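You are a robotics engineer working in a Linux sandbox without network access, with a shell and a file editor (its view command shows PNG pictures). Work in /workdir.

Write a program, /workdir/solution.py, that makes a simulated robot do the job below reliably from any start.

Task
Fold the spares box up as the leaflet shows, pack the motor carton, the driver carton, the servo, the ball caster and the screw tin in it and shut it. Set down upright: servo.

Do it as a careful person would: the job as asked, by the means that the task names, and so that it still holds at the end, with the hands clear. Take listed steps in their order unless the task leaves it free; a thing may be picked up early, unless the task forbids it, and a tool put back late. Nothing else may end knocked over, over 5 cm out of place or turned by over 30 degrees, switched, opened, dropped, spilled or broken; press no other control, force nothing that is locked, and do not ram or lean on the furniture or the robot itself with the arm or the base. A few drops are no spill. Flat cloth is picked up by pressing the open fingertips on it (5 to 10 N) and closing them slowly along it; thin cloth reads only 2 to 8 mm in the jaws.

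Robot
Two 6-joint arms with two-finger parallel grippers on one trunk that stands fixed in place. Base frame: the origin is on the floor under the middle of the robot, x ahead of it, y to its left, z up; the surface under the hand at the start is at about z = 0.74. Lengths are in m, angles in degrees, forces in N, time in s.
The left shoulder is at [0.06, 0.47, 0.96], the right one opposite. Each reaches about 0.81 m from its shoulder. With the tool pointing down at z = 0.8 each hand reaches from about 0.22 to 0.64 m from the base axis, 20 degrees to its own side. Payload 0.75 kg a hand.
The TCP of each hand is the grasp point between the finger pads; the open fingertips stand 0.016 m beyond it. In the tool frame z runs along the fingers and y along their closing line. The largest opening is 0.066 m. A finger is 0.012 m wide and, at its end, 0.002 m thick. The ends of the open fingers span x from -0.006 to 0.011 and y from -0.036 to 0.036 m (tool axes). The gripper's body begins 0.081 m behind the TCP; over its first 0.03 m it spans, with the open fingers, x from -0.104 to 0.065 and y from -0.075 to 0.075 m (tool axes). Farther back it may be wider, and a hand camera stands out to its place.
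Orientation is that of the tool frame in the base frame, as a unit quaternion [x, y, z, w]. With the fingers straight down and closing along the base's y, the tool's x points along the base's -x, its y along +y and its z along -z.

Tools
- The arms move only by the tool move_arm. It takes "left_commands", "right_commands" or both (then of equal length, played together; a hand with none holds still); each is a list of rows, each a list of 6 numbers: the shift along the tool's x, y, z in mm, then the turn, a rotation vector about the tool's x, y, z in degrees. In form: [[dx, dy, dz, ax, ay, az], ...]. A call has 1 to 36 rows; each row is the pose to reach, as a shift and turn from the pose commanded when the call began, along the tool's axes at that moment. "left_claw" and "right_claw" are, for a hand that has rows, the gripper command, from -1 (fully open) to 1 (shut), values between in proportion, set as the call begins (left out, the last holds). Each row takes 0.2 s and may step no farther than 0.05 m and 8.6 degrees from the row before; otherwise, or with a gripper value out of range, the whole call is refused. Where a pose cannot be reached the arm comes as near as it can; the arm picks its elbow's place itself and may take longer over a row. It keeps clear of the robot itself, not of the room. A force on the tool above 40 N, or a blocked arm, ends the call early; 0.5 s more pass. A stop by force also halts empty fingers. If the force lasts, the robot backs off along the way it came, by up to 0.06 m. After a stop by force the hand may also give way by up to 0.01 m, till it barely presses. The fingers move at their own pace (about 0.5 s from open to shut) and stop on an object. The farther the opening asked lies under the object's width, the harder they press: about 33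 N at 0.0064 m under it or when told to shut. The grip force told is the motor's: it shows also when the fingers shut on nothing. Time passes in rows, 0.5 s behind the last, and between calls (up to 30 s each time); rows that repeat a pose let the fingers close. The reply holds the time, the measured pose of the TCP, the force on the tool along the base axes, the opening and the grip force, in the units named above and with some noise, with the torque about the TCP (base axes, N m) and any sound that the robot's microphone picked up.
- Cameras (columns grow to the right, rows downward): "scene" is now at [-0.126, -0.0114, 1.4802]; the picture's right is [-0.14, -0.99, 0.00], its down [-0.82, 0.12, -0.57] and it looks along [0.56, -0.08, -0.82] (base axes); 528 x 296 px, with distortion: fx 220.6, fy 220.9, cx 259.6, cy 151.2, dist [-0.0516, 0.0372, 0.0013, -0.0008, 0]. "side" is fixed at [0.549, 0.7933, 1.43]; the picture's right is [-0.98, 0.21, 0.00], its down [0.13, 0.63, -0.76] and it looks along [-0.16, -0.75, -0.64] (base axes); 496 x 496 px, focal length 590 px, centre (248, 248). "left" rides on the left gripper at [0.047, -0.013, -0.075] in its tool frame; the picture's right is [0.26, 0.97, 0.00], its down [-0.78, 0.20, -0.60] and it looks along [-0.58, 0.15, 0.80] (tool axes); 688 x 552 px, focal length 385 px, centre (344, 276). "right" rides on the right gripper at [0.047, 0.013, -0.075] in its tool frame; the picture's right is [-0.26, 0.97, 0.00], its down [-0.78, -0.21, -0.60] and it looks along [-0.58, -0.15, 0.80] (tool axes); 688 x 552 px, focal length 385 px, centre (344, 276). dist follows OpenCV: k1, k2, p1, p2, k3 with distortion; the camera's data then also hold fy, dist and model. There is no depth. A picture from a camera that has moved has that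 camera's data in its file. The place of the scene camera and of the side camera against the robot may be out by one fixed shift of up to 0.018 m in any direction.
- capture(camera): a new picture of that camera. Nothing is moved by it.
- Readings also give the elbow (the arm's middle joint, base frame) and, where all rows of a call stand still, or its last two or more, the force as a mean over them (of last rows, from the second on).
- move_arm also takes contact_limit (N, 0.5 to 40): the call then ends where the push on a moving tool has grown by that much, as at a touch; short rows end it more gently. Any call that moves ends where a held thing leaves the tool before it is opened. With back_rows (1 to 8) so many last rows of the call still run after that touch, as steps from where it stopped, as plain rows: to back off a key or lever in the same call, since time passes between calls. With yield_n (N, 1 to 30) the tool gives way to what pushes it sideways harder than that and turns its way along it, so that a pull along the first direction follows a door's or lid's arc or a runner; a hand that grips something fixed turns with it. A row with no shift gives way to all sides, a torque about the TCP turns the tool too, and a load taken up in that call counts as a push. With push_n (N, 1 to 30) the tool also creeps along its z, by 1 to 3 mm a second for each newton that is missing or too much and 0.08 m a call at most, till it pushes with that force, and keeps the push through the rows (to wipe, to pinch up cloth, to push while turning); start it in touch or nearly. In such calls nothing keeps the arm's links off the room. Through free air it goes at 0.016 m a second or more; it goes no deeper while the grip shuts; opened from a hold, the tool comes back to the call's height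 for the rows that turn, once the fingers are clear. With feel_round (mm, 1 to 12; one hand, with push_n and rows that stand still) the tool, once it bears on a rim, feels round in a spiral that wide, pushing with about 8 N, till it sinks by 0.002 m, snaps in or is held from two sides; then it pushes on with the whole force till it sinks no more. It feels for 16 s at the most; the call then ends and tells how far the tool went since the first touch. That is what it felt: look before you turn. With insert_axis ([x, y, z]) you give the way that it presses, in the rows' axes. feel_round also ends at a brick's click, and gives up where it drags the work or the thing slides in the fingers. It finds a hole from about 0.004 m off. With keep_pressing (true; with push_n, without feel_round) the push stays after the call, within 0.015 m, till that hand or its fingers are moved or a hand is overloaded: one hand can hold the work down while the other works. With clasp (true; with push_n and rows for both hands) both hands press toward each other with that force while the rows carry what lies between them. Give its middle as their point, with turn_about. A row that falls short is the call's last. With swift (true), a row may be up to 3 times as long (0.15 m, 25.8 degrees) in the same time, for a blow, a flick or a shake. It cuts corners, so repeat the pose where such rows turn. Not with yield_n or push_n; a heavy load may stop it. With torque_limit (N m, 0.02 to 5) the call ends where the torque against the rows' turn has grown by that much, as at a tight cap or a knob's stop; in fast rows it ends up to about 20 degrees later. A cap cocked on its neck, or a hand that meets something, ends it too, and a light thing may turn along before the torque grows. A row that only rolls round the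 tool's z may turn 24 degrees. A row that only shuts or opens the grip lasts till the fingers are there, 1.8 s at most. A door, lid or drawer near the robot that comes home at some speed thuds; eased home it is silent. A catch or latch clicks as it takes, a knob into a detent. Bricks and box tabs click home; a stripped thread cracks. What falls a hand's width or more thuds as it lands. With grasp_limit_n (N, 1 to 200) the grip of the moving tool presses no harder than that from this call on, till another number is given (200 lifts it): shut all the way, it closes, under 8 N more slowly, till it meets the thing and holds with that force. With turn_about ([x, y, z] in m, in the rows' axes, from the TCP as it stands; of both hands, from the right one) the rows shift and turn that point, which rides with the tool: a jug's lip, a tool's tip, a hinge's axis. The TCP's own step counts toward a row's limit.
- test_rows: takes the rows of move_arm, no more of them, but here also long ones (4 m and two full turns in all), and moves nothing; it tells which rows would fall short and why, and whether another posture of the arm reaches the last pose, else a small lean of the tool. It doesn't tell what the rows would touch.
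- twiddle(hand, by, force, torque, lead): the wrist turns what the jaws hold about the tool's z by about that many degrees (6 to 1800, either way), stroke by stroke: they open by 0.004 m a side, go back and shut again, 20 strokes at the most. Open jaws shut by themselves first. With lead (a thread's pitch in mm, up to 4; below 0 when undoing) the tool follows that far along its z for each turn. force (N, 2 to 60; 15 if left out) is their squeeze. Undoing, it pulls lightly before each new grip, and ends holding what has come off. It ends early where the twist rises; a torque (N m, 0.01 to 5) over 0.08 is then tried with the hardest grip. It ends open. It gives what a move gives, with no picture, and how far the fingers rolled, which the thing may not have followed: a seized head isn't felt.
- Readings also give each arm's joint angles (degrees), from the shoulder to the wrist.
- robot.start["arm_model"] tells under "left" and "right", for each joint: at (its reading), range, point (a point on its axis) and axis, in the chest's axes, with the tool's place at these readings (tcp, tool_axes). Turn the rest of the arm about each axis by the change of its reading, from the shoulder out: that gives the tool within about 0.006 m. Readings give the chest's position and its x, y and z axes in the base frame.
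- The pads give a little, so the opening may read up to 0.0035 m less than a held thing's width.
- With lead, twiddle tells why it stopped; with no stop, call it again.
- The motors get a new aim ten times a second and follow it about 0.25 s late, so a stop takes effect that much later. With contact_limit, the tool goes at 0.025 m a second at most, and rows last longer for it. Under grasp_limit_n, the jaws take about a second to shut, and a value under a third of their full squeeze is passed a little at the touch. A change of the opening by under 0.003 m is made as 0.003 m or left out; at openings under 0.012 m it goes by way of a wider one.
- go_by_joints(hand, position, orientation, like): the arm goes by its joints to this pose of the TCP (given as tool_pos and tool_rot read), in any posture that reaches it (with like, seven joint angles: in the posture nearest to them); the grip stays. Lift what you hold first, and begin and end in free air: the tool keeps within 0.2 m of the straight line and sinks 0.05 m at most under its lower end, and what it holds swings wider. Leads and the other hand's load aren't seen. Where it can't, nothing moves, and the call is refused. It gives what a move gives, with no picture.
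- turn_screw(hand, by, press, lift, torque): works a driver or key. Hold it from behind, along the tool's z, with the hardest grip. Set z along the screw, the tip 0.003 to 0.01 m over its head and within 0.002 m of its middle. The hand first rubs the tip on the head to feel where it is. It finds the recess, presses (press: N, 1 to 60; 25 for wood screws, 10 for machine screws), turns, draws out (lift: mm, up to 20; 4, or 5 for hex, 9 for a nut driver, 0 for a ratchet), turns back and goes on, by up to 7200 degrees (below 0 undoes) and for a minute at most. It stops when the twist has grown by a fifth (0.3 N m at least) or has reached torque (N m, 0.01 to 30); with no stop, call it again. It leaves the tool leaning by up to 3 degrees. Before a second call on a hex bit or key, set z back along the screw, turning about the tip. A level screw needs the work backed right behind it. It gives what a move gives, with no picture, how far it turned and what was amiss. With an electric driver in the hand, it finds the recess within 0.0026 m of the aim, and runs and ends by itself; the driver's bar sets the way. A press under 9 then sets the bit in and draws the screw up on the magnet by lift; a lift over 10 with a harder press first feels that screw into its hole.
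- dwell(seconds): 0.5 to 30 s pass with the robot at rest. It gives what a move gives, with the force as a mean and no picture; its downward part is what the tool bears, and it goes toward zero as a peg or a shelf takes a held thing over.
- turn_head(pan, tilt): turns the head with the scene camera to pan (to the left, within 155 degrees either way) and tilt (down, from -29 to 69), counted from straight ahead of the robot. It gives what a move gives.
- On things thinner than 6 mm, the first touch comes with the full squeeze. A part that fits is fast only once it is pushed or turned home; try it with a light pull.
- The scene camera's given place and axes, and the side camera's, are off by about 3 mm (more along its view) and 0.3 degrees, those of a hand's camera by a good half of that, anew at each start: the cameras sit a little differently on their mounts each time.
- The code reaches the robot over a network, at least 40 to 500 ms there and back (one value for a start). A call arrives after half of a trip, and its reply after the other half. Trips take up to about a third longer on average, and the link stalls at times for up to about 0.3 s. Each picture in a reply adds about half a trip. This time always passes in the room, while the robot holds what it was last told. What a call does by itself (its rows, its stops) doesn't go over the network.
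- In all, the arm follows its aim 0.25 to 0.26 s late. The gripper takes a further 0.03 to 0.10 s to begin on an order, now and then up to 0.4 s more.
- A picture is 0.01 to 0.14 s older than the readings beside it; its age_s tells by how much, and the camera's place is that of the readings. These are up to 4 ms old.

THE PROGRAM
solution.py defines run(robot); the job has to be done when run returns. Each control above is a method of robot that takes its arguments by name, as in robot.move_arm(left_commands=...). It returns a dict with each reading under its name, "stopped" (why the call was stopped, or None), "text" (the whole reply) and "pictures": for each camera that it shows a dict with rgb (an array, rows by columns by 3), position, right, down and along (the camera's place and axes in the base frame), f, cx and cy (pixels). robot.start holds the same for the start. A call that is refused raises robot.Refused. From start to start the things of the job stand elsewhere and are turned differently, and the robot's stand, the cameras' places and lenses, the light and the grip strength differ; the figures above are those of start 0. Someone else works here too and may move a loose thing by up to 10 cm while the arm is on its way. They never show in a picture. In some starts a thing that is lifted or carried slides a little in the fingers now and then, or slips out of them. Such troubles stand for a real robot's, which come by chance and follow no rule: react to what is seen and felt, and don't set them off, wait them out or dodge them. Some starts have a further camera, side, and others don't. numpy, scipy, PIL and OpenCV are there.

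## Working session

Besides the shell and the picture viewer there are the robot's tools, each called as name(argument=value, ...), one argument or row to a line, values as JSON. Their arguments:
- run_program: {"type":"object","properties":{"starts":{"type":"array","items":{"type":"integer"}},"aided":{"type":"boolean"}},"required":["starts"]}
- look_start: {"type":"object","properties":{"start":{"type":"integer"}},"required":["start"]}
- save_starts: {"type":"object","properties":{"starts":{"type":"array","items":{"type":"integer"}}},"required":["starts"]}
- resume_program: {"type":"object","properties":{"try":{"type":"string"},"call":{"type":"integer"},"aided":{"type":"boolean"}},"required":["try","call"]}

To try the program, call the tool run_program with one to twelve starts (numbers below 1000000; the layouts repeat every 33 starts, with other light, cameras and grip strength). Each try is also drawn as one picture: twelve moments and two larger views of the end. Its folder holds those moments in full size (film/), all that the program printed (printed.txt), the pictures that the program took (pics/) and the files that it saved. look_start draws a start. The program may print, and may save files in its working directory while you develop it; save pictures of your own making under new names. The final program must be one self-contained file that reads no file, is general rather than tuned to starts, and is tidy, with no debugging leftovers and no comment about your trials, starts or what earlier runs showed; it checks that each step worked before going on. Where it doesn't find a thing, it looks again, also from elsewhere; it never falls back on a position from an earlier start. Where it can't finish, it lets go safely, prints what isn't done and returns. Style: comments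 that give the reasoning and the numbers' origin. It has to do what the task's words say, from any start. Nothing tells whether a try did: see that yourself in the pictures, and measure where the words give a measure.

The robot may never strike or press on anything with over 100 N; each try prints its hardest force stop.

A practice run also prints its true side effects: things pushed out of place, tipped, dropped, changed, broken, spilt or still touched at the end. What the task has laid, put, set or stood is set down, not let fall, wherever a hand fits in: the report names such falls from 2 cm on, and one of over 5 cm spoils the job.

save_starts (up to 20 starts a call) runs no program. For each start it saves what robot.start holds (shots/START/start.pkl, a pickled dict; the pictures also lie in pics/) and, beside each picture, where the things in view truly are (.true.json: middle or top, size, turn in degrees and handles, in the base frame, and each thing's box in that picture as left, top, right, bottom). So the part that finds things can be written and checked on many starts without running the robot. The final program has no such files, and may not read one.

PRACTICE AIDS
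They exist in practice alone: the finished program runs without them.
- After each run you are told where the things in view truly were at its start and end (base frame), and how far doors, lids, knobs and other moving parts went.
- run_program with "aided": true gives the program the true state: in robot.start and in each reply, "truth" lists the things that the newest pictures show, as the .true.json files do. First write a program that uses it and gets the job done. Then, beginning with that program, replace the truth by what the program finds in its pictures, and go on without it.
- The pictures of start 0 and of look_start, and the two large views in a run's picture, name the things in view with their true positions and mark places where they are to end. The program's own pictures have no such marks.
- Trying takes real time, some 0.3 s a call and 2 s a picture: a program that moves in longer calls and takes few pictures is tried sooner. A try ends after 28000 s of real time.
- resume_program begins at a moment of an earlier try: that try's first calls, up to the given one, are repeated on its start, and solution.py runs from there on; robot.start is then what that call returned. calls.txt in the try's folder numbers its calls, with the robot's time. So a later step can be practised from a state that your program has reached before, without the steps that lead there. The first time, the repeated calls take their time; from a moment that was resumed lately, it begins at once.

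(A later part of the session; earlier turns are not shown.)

```bash
cd /workdir; ls; ls v; wc -l v/src/*.py src/*.py 2>/dev/null
```

```text
pics
runs
shots
solution.py
src
start0
v
__pycache__
a.png
avg.npy
avg.py
b.png
brief.sh
build.py
cal.pkl
cal.py
cal2.py
cal3.py
cal4.py
cal5.py
cal6.py
chk.py
col.py
crop.py
dev.py
dry.py
e.py
ed.py
err15.pkl
err_048_start20.pkl
err_048_start25.pkl
err_048_start30.pkl
exp.py
fing.py
flat.py
g.py
h_job_old.txt
harness.py
kin.py
last.sh
lay.py
m.py
show.py
show_avg.py
side.py
src_069
stiff.py
sum.sh
t_aside.py
t_bias.py
t_cal.py
t_cal2.py
t_cal3.py
t_conf.py
t_conf2.py
t_design.py
t_dry.py
t_edge.py
t_edge2.py
t_find.py
t_find2.py
t_find3.py
t_front.py
t_gr.py
t_ground.py
t_hand.py
t_in.py
t_items0.py
t_items1.py
t_items2.py
t_items3.py
t_leaf.py
t_lie.py
t_lock.py
t_look.py
t_look2.py
t_mark.py
t_mount.py
t_p2.py
t_p3.py
t_plain.py
t_plan.py
t_plan2.py
t_pose.py
t_r2.py
t_reach.py
t_right.py
t_right2.py
t_slot.py
t_tip.py
t_track.py
t_views.py
tile.py
x2.py
x3.py
    86 src/a_head.py
   308 src/b_arm.py
    55 src/c_box.py
   209 src/d_see.py
   339 src/e_watch.py
   453 src/f_fold.py
   446 src/g_items.py
   305 src/h_job.py
  2201 total
```

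```bash
cd /workdir; cat src/a_head.py src/b_arm.py
```

```text
import re
from collections import namedtuple
from functools import partial
from itertools import islice, product, tee

import numpy as np
import cv2
from scipy.spatial.transform import Rotation as Rot

HANDS = ("left", "right")
TABLE = 0.74            # height of the table top, as the task gives it
UP = np.array([0.0, 0.0, 1.0])
DEG = np.pi / 180


class GiveUp(Exception):
    """A step could not be done, even after trying again."""


class Upset(Exception):
    """Something unexpected has happened: let go, look again and start the step anew."""


# ---------------------------------------------------------------- geometry

def unit(v):
    v = np.asarray(v, float)
    return v / np.linalg.norm(v, axis=-1, keepdims=True)


def turn(axis, angle):
    """Rotation matrix about a unit axis (Rodrigues), angle in radians."""
    x, y, z = axis
    k = np.array([[0, -z, y], [z, 0, -x], [-y, x, 0]])
    return np.eye(3) + np.sin(angle) * k + (1 - np.cos(angle)) * (k @ k)


def rotvec(R):
    return cv2.Rodrigues(np.ascontiguousarray(R[:3, :3]))[0][:, 0]


def pose(R=None, p=(0, 0, 0)):
    T = np.eye(4)
    if R is not None:
        T[:3, :3] = R
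    T[:3, 3] = p
    return T


def twist(x):
    """Pose from a shift and a rotation vector."""
    return pose(cv2.Rodrigues(np.array(x[3:6], float))[0], x[:3])


def inv(T):
    R = T[:3, :3].T
    return pose(R, -R @ T[:3, 3])


def apply(T, P):
    return np.asarray(P, float) @ T[:3, :3].T + T[:3, 3]


def shifted(T, d):
    return pose(T[:3, :3], T[:3, 3] + d)


def blend(A, B, s):
    R = A[:3, :3] @ cv2.Rodrigues(s * rotvec(A[:3, :3].T @ B[:3, :3]))[0]
    return pose(R, (1 - s) * A[:3, 3] + s * B[:3, 3])


def apart(A, B):
    """Distance and angle between two poses."""
    return np.linalg.norm(A[:3, 3] - B[:3, 3]), np.linalg.norm(rotvec(A[:3, :3].T @ B[:3, :3]))


def wrap(a):
    return (a + np.pi) % (2 * np.pi) - np.pi


def tool_axes(along, closing):
    """Tool orientation: fingers along `along`, closing line nearest to `closing`."""
    z = unit(along)
    y = unit(closing - z * np.dot(closing, z))
    return np.stack([np.cross(y, z), y, z], 1)


# ---------------------------------------------------------------- the arms

JOINTS = [0, 1, 3, 4, 5, 6]     # the third joint of the readings is a dummy
TIP = np.array([0.005, 0.0, 0.016])    # end of the shut fingers in the tool frame
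OPEN = 0.066
WRIST = 0.2             # from the TCP back to where the three wrist axes meet


class Arm:
    """Kinematics of one arm, the errors of its readings and the friction of its joints."""

    # Spread of the error terms before anything is seen: joint zeros (6), shift (3) and
    # tilt (2) of the base, sag of shoulder and elbow per N m (2), scale of the waist (1),
    # and the seat of the hand camera (6). They follow the task's "millimetres and degrees".
    SPREAD = np.r_[np.array([1.2, 1.5, 1.5, 3, 3, 3]) * DEG, [0.004] * 3, [0.5 * DEG] * 2,
                   [0.06 * DEG] * 2, 0.006, [0.0016] * 3, [0.2 * DEG] * 3]

    STIFF = np.array([120.0, 265, 227, 25, 60, 20])     # N m per radian of each joint

    def __init__(self, start, hand):
        self.hand = hand
        self.side = 1 if hand == "left" else -1
        model, chest = start["arm_model"][hand], np.array(start["chest position"])
        self.q0 = np.radians(model["at"])[JOINTS]
        self.points = np.array(model["point"])[JOINTS] + chest
        self.axes = unit(np.array(model["axis"])[JOINTS])
        self.limits = np.radians(model["range"])[JOINTS]
        self.home = pose(Rot.from_matrix(np.array(model["tool_axes"]).T).as_matrix(),
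                         model["tcp"] + chest)
        self.shoulder = self.points[1]
        self.mount = pose(Rot.from_euler("ZXZ", [-90 - 14.83 * self.side, 36.65, 180],
                                         degrees=True).as_matrix(),
                          (0.0474, -0.0126 * self.side, -0.0753))
        self.errors = np.zeros(len(self.SPREAD))
        self.q = self.q0.copy()
        self.command = self.home.copy()     # pose that the motors were last told
        self.goal = None                    # true pose last aimed at
        self.width = start[hand + "_width"]
        self.force = np.zeros(3)
        # Command less reading while a joint turns up or down; refined from every free move.
        self.lag_up = np.radians([0.18, -0.12, 0.06, 0.35, 0.3, 0.15])
        self.lag_down = np.radians([-0.22, -2.45, -0.8, -0.25, -0.35, -0.3])

    def chain(self, q):
        """Nominal tool pose, and each joint's point and axis."""
        R, t = np.eye(3), np.zeros(3)
        points, axes = np.empty((6, 3)), np.empty((6, 3))
        for j in range(6):
            p = self.points[j]
            points[j], axes[j] = R @ p + t, R @ self.axes[j]
            r = turn(self.axes[j], q[j] - self.q0[j])
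            t = t + R @ (p - r @ p)
            R = R @ r
        return pose(R, t) @ self.home, points, axes

    def weight(self, q):
        """Rough torque of the arm's own weight on shoulder and elbow (N m)."""
        _, points, _ = self.chain(q)
        radial = unit(points[4] - points[1] - UP * (points[4] - points[1])[2])
        r = (points - points[1]) @ radial
        elbow = 9.81 * (0.7 * (r[3] - r[2]) + 0.75 * (r[5] - r[2]))
        return np.array([elbow + 9.81 * 1.9 * r[2], elbow])

    def actual(self, q, errors=None):
        """True tool pose at the joint readings q."""
        e = self.errors if errors is None else errors
        bent = q + e[:6]
        bent[0] += e[13] * (q[0] - 0.9)
        bent[1:3] += e[11:13] * (self.weight(q) - (7.0, 3.0))
        base = twist(np.r_[0, 0, 0, e[9:11], 0])
        base[:3, 3] = e[6:9] + self.shoulder - base[:3, :3] @ self.shoulder
        return base @ self.chain(bent)[0]

    def camera(self, q, errors=None):
        e = self.errors if errors is None else errors
        return self.actual(q, e) @ self.mount @ twist(e[14:20])

    def nominal_joints(self, T, q, rounds=40):
        """Damped Newton steps to the joints at which the nominal tool is at T."""
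        q = q.copy()
        for _ in range(rounds):
            C, points, axes = self.chain(q)
            miss = np.r_[T[:3, 3] - C[:3, 3], 0.2 * rotvec(T[:3, :3] @ C[:3, :3].T)]
            if miss @ miss < 1e-9:
                break
            J = np.vstack([np.cross(axes, C[:3, 3] - points).T, 0.2 * axes.T])
            step = np.linalg.solve(J.T @ J + 2e-5 * np.eye(6), J.T @ miss)
            q = np.clip(q + step * min(1, 0.4 / max(abs(step).max(), 1e-9)), *self.limits.T)
        return q, np.linalg.norm(miss)

    def posture(self, T):
        """Joints for T with the elbow up and the wrist bent down, in closed form."""
        centre = T[:3, 3] - WRIST * T[:3, 2]
        q = np.r_[self.q0[0], 0.3, 1.1, 0, 0, 0]
        for _ in range(12):
            _, points, axes = self.chain(q)
            J = np.cross(axes[:3], points[4] - points[:3]).T
            step = np.linalg.solve(J.T @ J + 1e-4 * np.eye(3), J.T @ (centre - points[4]))
            q[:3] = np.clip(q[:3] + np.clip(step, -0.5, 0.5), *self.limits[:3].T)
        C, _, axes = self.chain(q)
        F = np.stack([axes[3], axes[4], np.cross(axes[3], axes[4])], 1)
        q[3:] = Rot.from_matrix(F.T @ T[:3, :3] @ C[:3, :3].T @ F).as_euler("XYX")
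        q[5] *= np.sign(axes[3] @ axes[5])
        return np.clip(q, *self.limits.T)

    def solve(self, T, q=None):
        """Joint readings at which the tool truly is at T, and the miss left over."""
        q = self.q if q is None else q
        for _ in range(6):
            aim = T @ inv(self.actual(q)) @ self.chain(q)[0]
            last, (q, miss) = q, self.nominal_joints(aim, q)
            if abs(q - last).max() < 0.004:
                break
        return q, miss

    def read(self, reply):
        """The pose reading is finer than the joint readings, so it is used to refine them."""
        h = self.hand
        T = pose(Rot.from_quat(reply[h + "_tool_rot"]).as_matrix(), reply[h + "_tool_pos"])
        q = np.radians(reply[h + "_joint angles"])[JOINTS]
        C, points, axes = self.chain(q)
        w = np.array([1 / 1e-4] * 3 + [1 / 1e-3] * 3)
        J = np.vstack([np.cross(axes, C[:3, 3] - points).T, axes.T]) * w[:, None]
        miss = np.r_[T[:3, 3] - C[:3, 3], rotvec(T[:3, :3] @ C[:3, :3].T)] * w
        self.q = q + np.linalg.solve(J.T @ J + np.eye(6) / 1e-3 ** 2, J.T @ miss)
        self.width = reply[h + "_width"]
        self.force = np.array(reply.get(h + "_mean force", reply[h + "_contact_force"]), float)

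    @property
    def now(self):
        return self.actual(self.q)

    def lags(self, q):
        """Middle and half width of the band of lags in which the joints stick.

        The shoulder sags with the weight on it, and half of its friction grows likewise.
        """
        load = np.ones(6)
        load[1] = self.weight(q)[0] / 7.0
        return (self.lag_up + self.lag_down) / 2 * load, (self.lag_up - self.lag_down) / 4 * (1 + load)

    def commands(self, poses, hold, relax, push=None, firm=True):
        """Motor poses that lead the tool through the true poses in spite of friction.

        A joint starts to turn only when its command leads it by the lag, so the lag is
        added in the direction in which each joint has to go. With `relax` the command
        then returns to the middle of that band, where the joints do not creep.
        """
        q = at = self.q
        lead = np.zeros(6)
        moved = np.zeros(6)
        out = []
        for T in poses:
            q, miss = self.solve(T, q)
            if miss > 0.004:
                raise Upset(f"the {self.hand} arm cannot reach {T[:3, 3].round(3)}")
            step = q - at
            go = abs(step) > 0.04 * DEG
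            moved = np.where(go, np.where(np.sign(step) == lead, moved, 0) + abs(step), moved)
            lead = np.where(go, np.sign(step), lead)
            at = np.where(go, q, at)
            sag, band = self.lags(q)
            bend = np.zeros(6)
            if push is not None:
                C, points, axes = self.chain(q)
                bend = np.cross(axes, apply(C, TIP) - points) @ push / self.STIFF
                if firm:
                    lead[1] = np.sign(bend[1])
            out.append(self.chain(q + bend + sag + lead * band)[0])
        self.aim = (q, lead, moved)
        out += [out[-1]] * hold
        if relax:
            out.append(self.chain(q + sag)[0])
        return out

    def learn(self):
        """Refine the lags from where a move through free air has ended."""
        q, lead, moved = self.aim
        miss = np.clip(q - self.q, -0.6 * DEG, 0.6 * DEG)
        gain = np.where(moved > 1.0 * DEG, 0.25, 0.0)
        self.lag_up += gain * miss * (lead > 0)
        self.lag_down += gain * miss * (lead < 0)
        self.lag_down = np.minimum(self.lag_down, self.lag_up)


def line(A, poses, step, angle=7 * DEG):
    """Poses from A through `poses`, no more than `step` apart."""
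    out = []
    for B in poses:
        d, a = apart(A, B)
        n = int(max(d / step, a / angle) - 1e-6) + 1
        out += [blend(A, B, (i + 1) / n) for i in range(n)]
        A = B
    return out


class Body:
    """Moves the two arms in terms of true poses."""

    def __init__(self, robot):
        self.robot = robot
        self.arms = {h: Arm(robot.start, h) for h in HANDS}
        self.load = None        # the loose thing that is being carried
        self.clicks = 0
        self.take(robot.start)

    def take(self, reply):
        self.reply = reply
        self.clicks += sum(t.count("click") for t in reply["text"].splitlines() if t.startswith("heard"))
        for arm in self.arms.values():
            arm.read(reply)
        return reply

    def send(self, commands, claws=None, **extra):
        """Play motor poses; the shorter list waits at its end. False if a touch ended them."""
        todo = [{h: c[min(i, len(c) - 1)] for h, c in commands.items()}
                for i in range(max(map(len, commands.values())))]
        while todo:
            rows, last = [], {h: self.arms[h].command for h in commands}
            for nxt in todo:
                # A row may step 0.05 m and 8.6 degrees; longer steps are split.
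                gaps = [apart(last[h], nxt[h]) for h in nxt]
                k = int(max(max(d / 0.048, a / (8.3 * DEG)) for d, a in gaps)) + 1
                rows += [{h: blend(last[h], nxt[h], (j + 1) / k) for h in nxt} for j in range(k)]
                last = nxt
            rows, todo, call = rows[:36], rows[36:], dict(extra)
            for h in commands:
                origin = inv(self.arms[h].command)
                steps = [origin @ row[h] for row in rows]
                call[h + "_commands"] = [np.r_[E[:3, 3] * 1000, rotvec(E) / DEG].tolist() for E in steps]
                self.arms[h].command = rows[-1][h]
                if claws and h in claws:
                    call[h + "_claw"] = float(np.clip(1 - 2 * claws[h] / OPEN, -1, 1))
            reply = self.take(self.robot.move_arm(**call))
            why = reply["stopped"] or ("out of reach" in reply["text"] and "a pose is out of reach")
            if why:
                for arm in self.arms.values():
                    arm.command = arm.chain(arm.q)[0]
                row = re.search(r"stopped in row (\d+)", reply["text"])
                # Card that slides between the pads is reported as lost; the move goes on.
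                if "held thing" in why and row and not self.load:
                    todo = rows[int(row[1]) - 1:] + todo
                elif "contact_limit" in extra and "held thing" not in why:
                    return False
                else:
                    raise Upset(why)
        return True

    def follow(self, paths, step=0.03, claws=None, hold=1, relax=True, free=False, push={}, onward=False, firm=True, **extra):
        """Lead each hand through its true poses. `free` says that nothing is touched."""
        commands = {}
        for h, poses in paths.items():
            arm = self.arms[h]
            commands[h] = arm.commands(line(arm.goal if onward else arm.now, poses, step), hold, relax and h not in push, push.get(h), firm)
            arm.goal = poses[-1]
        done = self.send(commands, claws, **extra)
        if done and free:
            for h in paths:
                self.arms[h].learn()
        return done

    def press(self, hand, poses, push=(0, 0, 0), most=20, claws=None, **extra):
        """Go from pose to pose against a spring, finding the force it takes from the arm's give."""
        arm, push = self.arms[hand], np.array(push, float)
        for T in poses:
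            if not self.follow({hand: [T]}, step=0.008, onward=True, push={hand: push}, hold=0, claws=claws, firm=False, **extra):
                break
            C, points, axes = arm.chain(arm.q)
            J = np.cross(axes, apply(C, TIP) - points)
            push = push + 0.6 * np.linalg.solve(J.T / arm.STIFF @ J, apply(T, TIP) - apply(arm.now, TIP))
            push *= min(1, most / max(np.linalg.norm(push), 1e-6))
            self.note("  press %s %s" % (push.round(), (1000 * (apply(arm.now, TIP) - apply(T, TIP))).round()), hand)
        return push

    def settle(self, hand, T, within=0.001, tries=3):
        """Repeat the aim until the readings put the fingertips within reach of it."""
        arm = self.arms[hand]
        for _ in range(tries):
            if np.linalg.norm(apply(arm.now, TIP) - apply(T, TIP)) < within:
                return True
            self.follow({hand: [T]})
        return False

    def jump(self, hand, T):
        """Go by the joints through free air; this also fixes what the motors are told."""
        arm = self.arms[hand]
        self.swing(hand, arm.solve(T, arm.posture(T))[0])
        arm.goal = T

    def swing(self, hand, q, depth=3):
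        arm = self.arms[hand]
        C = arm.chain(q + arm.lags(q)[0])[0]
        try:
            self.take(self.robot.go_by_joints(hand=hand, position=C[:3, 3].tolist(),
                                              orientation=Rot.from_matrix(C[:3, :3]).as_quat().tolist(),
                                              like=np.insert(np.degrees(q), 2, 0).tolist()))
        except self.robot.Refused as refusal:
            # A wide swing is refused; its halves stay nearer to their straight lines.
            if not depth:
                raise Upset(f"the {hand} arm finds no way") from refusal
            self.swing(hand, (arm.q + q) / 2, depth - 1)
            return self.swing(hand, q, depth - 1)
        arm.command = C

    def grip(self, hand, width, rows=3, **extra):
        self.send({hand: [self.arms[hand].command] * rows}, {hand: width}, **extra)
```

```bash
cd /workdir; cat src/g_items.py
```

```text
# ---------------------------------------------------------------- the things to pack

def block(length, width, low, high):
    return np.array(list(product((-length / 2, length / 2), (-width / 2, width / 2), (low, high)))) / 1000


def drum(length, width, low, high):
    return np.array([(length / 2 * np.cos(a), width / 2 * np.sin(a), z)
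                     for a in np.arange(0, 360, 20) * DEG for z in (low, high)]) / 1000


# Colour, the turn after which it looks the same, whether the part that is gripped is round, its
# width (m), the convex parts (long side along x), a white patch on top (x, height, diameter) and
# the place in the box (mm). The places leave room for the fingers between the columns and for
# the lid's flap in front; the rear ones come first, since the hand leans forward.
Thing = namedtuple("Thing", "colour period round width parts patch slot")
THINGS = {
    "screw tin": Thing("red", 1, True, 0.042, [drum(42, 42, 0, 20)], (0, 20, 23), (-46, 40)),
    "ball caster": Thing("metal", 180, True, 0.025, [drum(46, 27, 0, 2), drum(25, 25, 0, 18)], None, (6, 42)),
    "motor carton": Thing("green", 180, False, 0.030, [block(70, 30, 0, 30)], None, (52, 10)),
    "driver carton": Thing("blue", 180, False, 0.042, [block(55, 42, 0, 18)], None, (-46, -18)),
    "servo": Thing("black", 360, False, 0.020, [block(40, 20, 0, 26), block(54, 20, 18, 20)], (10.5, 31, 20), (6, -18)),
}
# The two that can stay lying on a side after a fall, and their full heights (m).
TIPPY = {"ball caster": 0.022, "servo": 0.031}
GRIP = 20               # N: enough against sliding, and gentle with the cartons


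def onto_side(name):
    """The pose that lays the thing over on the spot, with its top towards +y."""
    return pose(turn(U, -90 * DEG), (0, -TIPPY[name] / 2, THINGS[name].width / 2))


LYING = {name: THINGS[name]._replace(period=360, round=False, width=height, patch=None,
                                     parts=[apply(onto_side(name), part) for part in THINGS[name].parts])
         for name, height in TIPPY.items()}


def marks(c, colour, pale):
    """+1 where the picture has that colour, -1 where it has the ground's, 0 where it cannot tell.

    The ground is the brown table, or `pale`: the grey bench or the box's floor.
    """
    # Tints against a neutral grey; the table has -0.25 and -0.47.
    green, blue, light = np.log(c[..., 1] / c[..., 0]) - 0.25, np.log(c[..., 2] / c[..., 0]) - 0.47, c[..., 1]
    kinds = {"green": np.minimum((green - 0.15) / 0.15, (green - blue - 0.03) / 0.06),
             "blue": np.minimum((blue - 0.25) / 0.15, (blue - green - 0.08) / 0.08),
             "red": (-green - 0.45) / 0.12}
    coloured = np.max(list(kinds.values()), 0) > 0
    grey = ~coloured & (blue > -0.27) & (light > 0.5)
    # Metal, and the servo's shiny top, are told from pale ground by their brightness against it.
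    known = np.float32(grey & pale) + 1e-4
    around = np.where(grey & pale, light, cv2.blur(light * known, (41, 41)) / cv2.blur(known, (41, 41)))
    level = np.log(light / (cv2.medianBlur(np.uint8(np.clip(around * 60, 1, 255)), 61) / 60))
    kinds["metal"] = np.where(grey & ~(pale & (level > -0.19) & (level < 0.13)), 1, -1)
    sheen = np.minimum((1.05 - light) / 0.2, np.where(pale, (-0.45 - level) / 0.15, 1))
    kinds["black"] = np.maximum((0.4 - light) / 0.1, np.minimum(sheen, (blue + 0.32) / 0.08))
    kinds["white"] = np.minimum((light - 0.8) / 0.3, (blue + 0.37) / 0.1)
    mark = np.clip(kinds[colour], -1, 1)
    mark[coloured & (mark < 0 if colour in ("green", "blue", "red") else True) | (light < 0.03)] = 0
    return np.float32(mark)


def locate(view, thing, near, reach, seam, cell=0.001, allowed=None):
    """Slide the thing's outline over the picture, within reach of a pose: best score (to 1) and pose."""
    middle, m = np.r_[near[:2, 3], TABLE], int(0.085 / cell)
    s = np.arange(-m - int(reach / cell), m + int(reach / cell) + 1) * cell
    P = middle + np.stack(np.meshgrid(s, s, [0], indexing="ij"), -1)[:, :, 0]
    pale = (P[..., 1] < seam + 0.004) | (near[2, 3] > TABLE + 0.001)
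    seen, white = (marks(view.colours(view.project(P)), c, pale) for c in (thing.colour, "white"))
    P = P[m:-m, m:-m]
    barred = 0 if allowed is None else ~lookup(allowed, P.reshape(-1, 3)).reshape(P.shape[:2])

    def shadow(T, parts):
        shape = np.zeros((2 * m + 1, 2 * m + 1), np.float32)
        for part in parts:
            Q = (cast(apply(T, part), view.camera[:3, 3]) - middle)[:, 1::-1] / cell + m
            cv2.fillConvexPoly(shape, cv2.convexHull(np.round(Q * 8).astype(np.int32)), 1, shift=3)
        return shape

    found = []
    for a in range(0, thing.period, 3 if cell < 0.002 else 10):
        T = pose(turn(UP, a * DEG), middle)
        shape, score = shadow(T, thing.parts), -1.0 * barred
        ring = cv2.dilate(shape, np.ones((2 * int(0.0095 / cell) + 1,) * 2)) - shape
        if thing.patch:
            x, z, size = thing.patch
            patch, core = (shadow(T, [drum(d, d, z, z) + (x / 1000, 0, 0)])
                           for d in (size + 2500 * cell, size - 3000 * cell))
            shape *= 1 - patch
            score = score + (cv2.matchTemplate(white, core / core.sum(), cv2.TM_CCORR) - 1) / 5
        score = score + cv2.matchTemplate(seen, shape / shape.sum() - ring / ring.sum(), cv2.TM_CCORR) / 2
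        at = np.unravel_index(score.argmax(), score.shape)
        found.append((score[at], pose(T[:3, :3], P[at])))
    return max(found, key=lambda f: f[0])


def footprint(thing, T, margin=0.0):
    size = np.ptp(np.vstack(thing.parts), axis=0) / 2 + margin
    if thing.round:
        return apply(T, drum(2000 * size[0], 2000 * size[0], 0, 0)[::2])
    return apply(T, np.array([(-1, -1), (0, -1), (1, -1), (1, 1), (0, 1), (-1, 1)]) @ np.diag(size)[:2])


def tall(thing):
    return np.vstack(thing.parts)[:, 2].max()


def long(thing):
    return np.ptp(np.vstack(thing.parts)[:, 0])


def hold(thing, width, back, flip, aside):
    """Tool pose with the jaws along y round the thing, the hand leaning `back` along x and `aside`."""
    R = turn(U, aside * DEG) @ tool_axes([np.sin(back * DEG), 0, -np.cos(back * DEG)], flip * V)
    low = 0.007 + 0.004 * np.sin(back * DEG) + (width / 2 + 0.01) * abs(np.sin(aside * DEG))
    middle = np.array([0, 0, max(0.6 * tall(thing), low + 0.004)])      # the pads cross the thing about there
    return pose(R, middle + R[:, 2] * (middle[2] - low) / -R[2, 2] - R @ TIP)


# The thing's pose once it is in the jaws, the tool's pose against it, its width between the pads,
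# the opening that goes round it, and the hand's lean.
Grasp = namedtuple("Grasp", "cost start tool width opening lean")


class Packer(Folder):
    """Finds the loose things and moves them with the right hand.

    self.things holds their poses, and self.shapes their shapes as they stand or lie.
    """

    def __init__(self, robot):
        super().__init__(robot)
        self.things, self.shapes, self.packed = {}, dict(THINGS), set()

    def lying(self, name):
        return self.shapes[name] is not THINGS[name]

    def outline(self, name, margin=0.0):
        return footprint(self.shapes[name], self.things[name], margin)

    def map_table(self):
        for hand in HANDS:
            self.away(hand)
        self.survey(self.view("scene"))

    def without_box(self, view):
        """Black the box out: its shaded walls and bright floor would pass for servo or caster."""
        view.rgb[cv2.dilate(view.cover(faces(self.box, self.angles)), np.ones((3, 3))) > 0] = 0.01
        return view

    def vacant(self, name):
        """The cells where that thing could stand: within reach, and not taken by anything else."""
        taken = faces(self.box, self.angles) + [self.outline(n, 0.012) for n in self.things if n != name]
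        near = np.linalg.norm(GRID - self.arms["right"].shoulder, axis=2) < 0.92
        return (near & (self.ground == 0) & (GRID[..., 0] > 0.24) & (GRID[..., 0] < 0.76)
                & (GRID[..., 1] > self.seam - 0.2) & (grid_cover(taken) == 0))

    def view_of(self, target, distance):
        """The right hand's picture of a point, or None if it cannot get there."""
        T = self.viewpoint("right", target, distance)
        if T is not None:
            self.away("left")
            self.rise("right")
            self.travel("right", T)
            return self.view("right")

    def match(self, name, view, near, reach, allowed):
        """Best score and pose of the thing in a close view, and whether it stands or lies."""
        self.shapes[name] = THINGS[name]
        best = locate(view, THINGS[name], near, reach, self.seam, allowed=allowed)
        if name in LYING and best[0] < 0.65:
            other = locate(view, LYING[name], near, reach, self.seam, allowed=allowed)
            self.note("  match %s %.2f lying %.2f" % (name, best[0], other[0]))
            if other[0] > max(best[0] + 0.1, 0.55):
                self.shapes[name], best = LYING[name], other
        return best

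    def inspect(self, name, near):
        """Measure a thing from close by; False if it is not there."""
        view = self.view_of(near[:3, 3] + UP * 0.01, 0.22)
        score, T = self.match(name, self.without_box(view), near, 0.04, self.vacant(name)) if view else (0, None)
        self.note("inspect %s %.2f%s" % (name, score, " LYING" * self.lying(name)))
        self.things.pop(name, None)
        # Where the thing is not, the score stays under 0.33, or 0.45 for the caster among the leads.
        if score > (0.52 if name == "ball caster" else 0.4):
            self.things[name] = T
        return name in self.things

    def find(self, name, view):
        """Find a thing in a wide view. There it is some ten pixels across, which is enough to
        confirm its place; a new place is only believed after a close look."""
        was, allowed = self.things.get(name), self.vacant(name)
        if was is not None and name not in self.packed:
            score, T = locate(view, self.shapes[name], was, 0.012, self.seam, 0.003, allowed)
            if score > 0.24 and apart(T, was)[0] < 0.009 or self.inspect(name, was):
                return True
        for _ in range(3):
            score, T = locate(view, THINGS[name], on_table(0.48, -0.12, 0), 0.3, self.seam, 0.003, allowed)
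            self.note("find %s %.2f" % (name, score))
            if score < 0.2:
                break
            if self.inspect(name, T):
                return True
            allowed &= np.linalg.norm(GRID - T[:3, 3], axis=2) > 0.04
        return False

    def wide_views(self):
        self.away("right")
        yield self.without_box(self.view("scene"))
        for x, y in ((0.58, -0.14), (0.38, -0.12), (0.55, 0.06), (0.5, -0.3)):
            view = self.view_of(np.array([x, y, TABLE]), 0.36)
            if view:
                yield self.without_box(view)

    def find_all(self, names):
        """Look with the head, then with the right hand from high above. Returns what is missing."""
        # Any grey spot looks a little like the caster, so it is sought where no other thing is.
        names = sorted(names, key=lambda n: n == "ball caster")
        missing = [name for name, views in zip(names, tee(self.wide_views(), len(names)))
                   if not any(self.find(name, view) for view in views)]
        self.away("right")
        return missing

    def look_inside(self, name, view):
        """The thing's pose on the box's floor, or None."""
        P = apply(inv(self.box), GRID)
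        others = [footprint(THINGS[n], self.slot(n), 0.004) for n in self.packed - {name}]
        floor = (abs(P[..., 0]) < 0.08) & (abs(P[..., 1]) < 0.064) & (grid_cover(others) == 0)
        near, reach, least = (self.slot(name), 0.015, 0.25) if name in self.packed else (self.slot(), 0.08, 0.35)
        score, T = self.match(name, view, near, reach, floor)
        self.note("in box %s %.2f %s %s%s" % (name, score, name in self.packed, ((inv(self.slot(name)) @ T)[:2, 3] * 1000).round(), " LYING" * self.lying(name)))
        return shifted(T, UP * CARD / 1000) if score > least else None

    def put_down(self):
        arm = self.arms["right"]
        self.follow({"right": [shifted(arm.now, UP * (TABLE + 0.008 - apply(arm.now, TIP)[2]))]}, contact_limit=15)

    def clutter(self, but):
        """Heights of all that the fingers have to keep clear of when they take that thing."""
        heights = 0.02 * (~self.plain & (GRID[..., 1] < self.seam - 0.02))
        heights[grid_cover([self.outline(but, 0.03)]) > 0] = 0
        inside = self.things[but][2, 3] > TABLE + 0.001
        # The margin beside the leaflet is for fast moves; a thing may stand within it.
        leaflet = cv2.erode(self.ground, np.ones((1, 7)))
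        others = [grid_cover([self.outline(n, 0.006)]) * (tall(self.shapes[n]) + 0.006)
                  for n in self.things if n != but]
        return np.maximum.reduce([heights, leaflet, self.box_heights(1 if inside else 4), *others])

    def handy(self, T):
        return (hand_points(T)[-len(HULL):, 2].min() > TABLE + 0.015
                and all(self.reaches("right", shifted(T, UP * z)) for z in (0, 0.06)))

    def grasps(self, name, square):
        """Ways to take the thing: `square` across its middle, or else in any way that will hold."""
        thing, heights, found = self.shapes[name], self.clutter(name), []
        askew = [(0, 0)] if square or thing.round else list(product(range(-45, 46, 15), (0, 0.014)))
        out = unit((self.things[name][:3, 3] - self.arms["right"].shoulder) * (1, 1, 0))
        for spin, (skew, off) in product(range(0, 360, 30 if thing.round else 180 if square else 90), askew):
            endwise = bool(spin % 180) and not thing.round
            width, side = (long(thing), thing.width) if endwise else (thing.width, long(thing))
            slope = abs(np.tan(skew * DEG))
            least = (width + 0.01) / np.cos(skew * DEG) + 0.012 * slope       # the pads are 0.012 m wide
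            facing = self.things[name] @ pose(turn(UP, spin * DEG))
            jaws = facing @ pose(turn(UP, skew * DEG), -off * U)
            # A pad that meets a corner would flip the thing away.
            if least > OPEN + 0.003 or off + slope * width / 2 > side / 2 - 0.008 or jaws[:3, 0] @ out < -0.3:
                continue
            # The closing jaws turn the thing square to them; a round one is taken to face the hand.
            start = jaws @ pose(turn(UP, -DEG * (spin if self.lying(name) else 90 * endwise)), off * U)
            for back, flip, aside in product(range(0, 57, 8), (1, -1), (0,) if square else (0, -8, 8, -15, 15)):
                G = hold(thing, width, back, flip, aside)
                upper = max(apply(G, fingertip(k, width))[2] for k in (-1, 1))
                # Where room is short, the jaws are opened no more than need be.
                for opening in np.minimum([least + 0.008, least], OPEN):
                    short = max(0, -self.room(jaws @ G, heights, opening))
                    if not short:
                        break
                if upper < tall(thing) - 0.005 and short < 0.012 and self.handy(jaws @ G):
                    cost = (0.3 * back + 1.5 * abs(skew) + 3 * abs(aside) + 20 * endwise + 1000 * off
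                            + 4000 * short + 8 * (opening == least))
                    found.append(Grasp(cost, start, inv(start) @ jaws @ G, width, opening, back))
        return found

    def passable(self, poses, heights):
        """Whether the right hand can go through these poses, in one posture and with room to spare."""
        joints = np.array([self.arms["right"].posture(T) for T in poses])
        return (abs(np.diff(joints, axis=0)).max() < 30 * DEG and all(self.room(T, heights, 0.04) > 0 for T in poses)
                and all(self.reaches("right", T) for T in poses))

    def route(self, name, start, goal, G):
        """Poses of the thing on a low way to the goal, so that it would not fall far; or None."""
        heights, short = self.heights(), wrap(rotvec(inv(start) @ goal)[2])
        for via, spin in product((None, (0.46, -0.17), (0.52, -0.26)), (short, short - 2 * np.pi * np.sign(short))):
            stops = np.array([start[:2, 3], via or start[:2, 3], goal[:2, 3]])
            run = np.r_[0, np.cumsum(np.linalg.norm(np.diff(stops, axis=0), axis=1) + 1e-6)]
            way = [pose(turn(UP, s * spin) @ start[:3, :3], [*(np.interp(s * run[-1], run, c) for c in stops.T), TABLE])
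                   for s in np.linspace(0, 1, 2 + int(max(run[-1] / 0.025, abs(spin) / (7 * DEG))))]
            lift = np.array([lookup(heights, footprint(self.shapes[name], T)).max() for T in way])
            if lift[2:-1].max(initial=0) > 0.07:
                continue
            lift = np.minimum(np.maximum.reduce([lift, np.r_[lift[1:], 0], np.r_[0, lift[:-1]]]), 0.048) + 0.01
            way = [shifted(T, UP * z) for T, z in zip(way, lift)]
            if self.passable([T @ G for T in way], heights):
                return [start, *way, goal]

    def plan(self, name, grasps, goals, heights=None):
        """The best grasp and way to one of the goals (cost, pose)."""
        options = sorted(product(grasps, goals),
                         key=lambda o: o[0].cost + o[1][0] + 3 * abs(rotvec(inv(o[0].start) @ o[1][1])[2]))
        fitting = ((grasp, goal) for grasp, (_, goal) in options[:1500]
                   if (heights is None or self.room(goal @ grasp.tool, heights, grasp.width + 0.012) > 0)
                   and self.handy(goal @ grasp.tool))
        for grasp, goal in islice(fitting, 40):
            way = self.route(name, grasp.start, goal, grasp.tool)
            if way:
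                return grasp, way

    def righting(self, name, T, heights):
        """The grasp and way that stand the thing up on the spot if it lies at T; or None.

        It is taken by its ends, with the hand leaning over its top. The table leaves the hand
        room for 68 degrees, and from there the thing rocks onto its foot: its weight is over
        that from 55 degrees on.
        """
        thing, start = THINGS[name], T @ onto_side(name)
        on_edge = about(np.eye(4), V * thing.width / 2, U, 68 - 90)
        for tilt, flip in ((55, 1), (48, 1), (61, -1), (67, -1)):
            R = tool_axes([0, np.sin(tilt * DEG), -np.cos(tilt * DEG)], flip * U)
            # The pads cross the servo's flange, or the caster's cup, and end 7.5 mm over the table.
            G = pose(R, (0, -0.002, 0.7 * tall(thing)) + R[:, 2] * (thing.width / 2 - 0.0055) / R[1, 2] - R @ TIP)
            if self.room(start @ G, heights) < 0 or not self.handy(start @ G):
                continue
            for spin in (0, 30, -30, 60, -60, 120, -120, 160, -160):
                poses = [T @ pose(turn(UP, s * spin * DEG), UP * 0.025) @ blend(onto_side(name), on_edge, s)
                         for s in np.linspace(0, 1, 12 + abs(spin) // 10)]
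                goal = shifted(poses[-1], -UP * 0.025)
                if (self.room(goal @ G, heights) > 0 and self.handy(goal @ G)
                        and self.passable([W @ G for W in poses], heights)):
                    width = thing.width if thing.round else long(thing)
                    return Grasp(0, start, G, width, OPEN, tilt), [start, *poses, goal]

    def shift(self, name, grasp, way):
        """Take the thing and carry it along the way."""
        hand, arm, G = "right", self.arms["right"], grasp.tool
        T = grasp.start @ G
        self.rise(hand)
        self.travel(hand, self.above(T, least=0.06))
        self.follow({hand: [shifted(T, UP * 0.035)]}, claws={hand: grasp.opening}, free=True, grasp_limit_n=200)
        score, seen = locate(self.view(hand, grasp.opening), self.shapes[name], self.things[name], 0.02, self.seam)
        self.note("before %s %.2f %.1f" % (name, score, 1000 * apart(seen, self.things[name])[0]))
        if score < 0.2 or score > 0.65 and apart(seen, self.things[name])[0] > 0.008:
            raise Upset(f"the {name} has been moved")
        self.follow({hand: [T]}, step=0.01)
        if not self.settle(hand, T, 0.002, 2) and apply(arm.now, TIP)[2] > apply(T, TIP)[2] + 0.008:
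            raise Upset(f"the fingers do not get down beside the {name}")
        self.grip(hand, 0, rows=6, grasp_limit_n=GRIP)
        self.note("got", hand)
        if not grasp.width - 0.006 < arm.width < grasp.opening - 0.004:
            raise Upset(f"the {name} is not between the fingers")
        self.load, held = name, min(arm.width, grasp.width)
        self.follow({hand: [W @ G for W in way[1:-1]]}, step=0.02, hold=0, relax=False)
        self.note("over", hand)
        if arm.width < held - 0.012:
            raise Upset(f"the {name} has slipped")
        self.follow({hand: [shifted(way[-1] @ G, UP * 0.012)]}, step=0.015, hold=0, relax=False, onward=True)
        self.follow({hand: [way[-1] @ G]}, step=0.004, onward=True)
        self.settle(hand, way[-1] @ G, 0.003, 1)
        self.note("put", hand)
        self.load, self.things[name] = None, way[-1]
        self.grip(hand, min(max(arm.width, grasp.width) + 0.009, OPEN), grasp_limit_n=200)
        self.rise(hand)

    def at_work(self, P, margin=0.0):
        """Which points lie where the blank and the hands that fold it will sweep the table."""
        return (P[..., 0] < max(0.535, self.edge + 0.28) + margin) & (P[..., 1] > -0.112 - margin)

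    def in_the_way(self, name):
        return self.at_work(self.outline(name)).any()

    def free_spots(self, name):
        """Bare places aside from the work, as (cost, pose)."""
        x, y, _ = np.moveaxis(GRID, 2, 0)
        own = (grid_cover([self.outline(name, 0.025)]) > 0) & (y > self.seam)
        others = grid_cover([self.outline(n) for n in self.things if n != name])
        free = (self.plain | own) & (self.heights(0) == 0) & (others == 0)
        clear = cv2.distanceTransform(np.uint8(free), cv2.DIST_L2, 5) * CELL
        clear[self.at_work(GRID, 0.016)] = 0
        dx, dy, _ = np.moveaxis(GRID - self.arms["right"].shoulder, 2, 0)
        out, bearing = np.hypot(dx, dy), np.arctan2(dy, dx) / DEG
        # Best is a short way, to where the arm is not stretched, on the brown table.
        base = (40 * np.linalg.norm(GRID - self.things[name][:3, 3], axis=2) + 150 * np.clip(out - 0.58, 0, 1)
                + (y < self.seam + 0.02) * (32 if name == "ball caster" else 8))
        base[(y > -0.03) | (out > 0.7) | (out < 0.33)] = np.inf
        spots = []
        for yaw in range(-22, 90, 22):
            shape = footprint(self.shapes[name], on_table(*GRID[12, 12, :2], yaw))
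            space = cv2.erode(clear, grid_cover([shape])[:25, :25])
            # A hand that leans far back can hardly turn the thing from facing the shoulder.
            cost = base + 1500 * np.clip(0.024 - space, 0, 1) + abs(yaw - bearing) * (0.1 + 0.6 * (out > 0.58))
            cost[space < 0.006] = np.inf
            for _ in range(15):
                at = np.unravel_index(cost.argmin(), cost.shape)
                if np.isfinite(cost[at]):
                    spots.append((cost[at], on_table(x[at], y[at], yaw)))
                cost[np.hypot(x - x[at], y - y[at]) < 0.03] = np.inf
        return spots

    def park(self, name):
        """Put the thing on a free spot. If no square grasp is in reach, a slanting one will do."""
        spots, heights = self.free_spots(name), self.clutter(name)
        if self.lying(name):
            # Best is a spot where it can be stood up, which is with its top away from the box.
            turned = ((cost, T @ pose(turn(UP, np.pi))) for cost, T in sorted(spots, key=lambda s: s[0]))
            good = list(islice((s for s in turned if self.righting(name, s[1], heights)), 8))
            spots = good + [(cost + 100, T @ pose(turn(UP, a * DEG))) for cost, T in good for a in (90, -90)] or spots
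        for square in (True, False):
            plan = self.plan(name, self.grasps(name, square), spots, heights)
            if plan:
                self.shift(name, *plan)
                return True
        return False

    def slot(self, name=None):
        """That thing's place in the box, or else the middle of the box's floor."""
        return self.box @ pose(turn(UP, 90 * DEG), np.r_[THINGS[name].slot if name else (0, 0), CARD] / 1000)

    def stow(self, name):
        """Put the thing in its place in the box, or at least more handily; False if it cannot be moved."""
        if self.lying(name):
            plan = self.righting(name, self.things[name], self.clutter(name))
        else:
            # The hand leans over the front wall, which leaves less room at the front places.
            most = min(25 + 0.35 * (THINGS[name].slot[1] + 18), 40)
            plan = self.plan(name, [g for g in self.grasps(name, True) if g.lean <= most], [(0, self.slot(name))])
        if not plan:
            return self.park(name)
        spot = self.things[name]
        self.shift(name, *plan)
        if self.lying(name):
            self.shapes[name], self.things[name] = THINGS[name], spot
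        else:
            self.packed.add(name)
        return True
```

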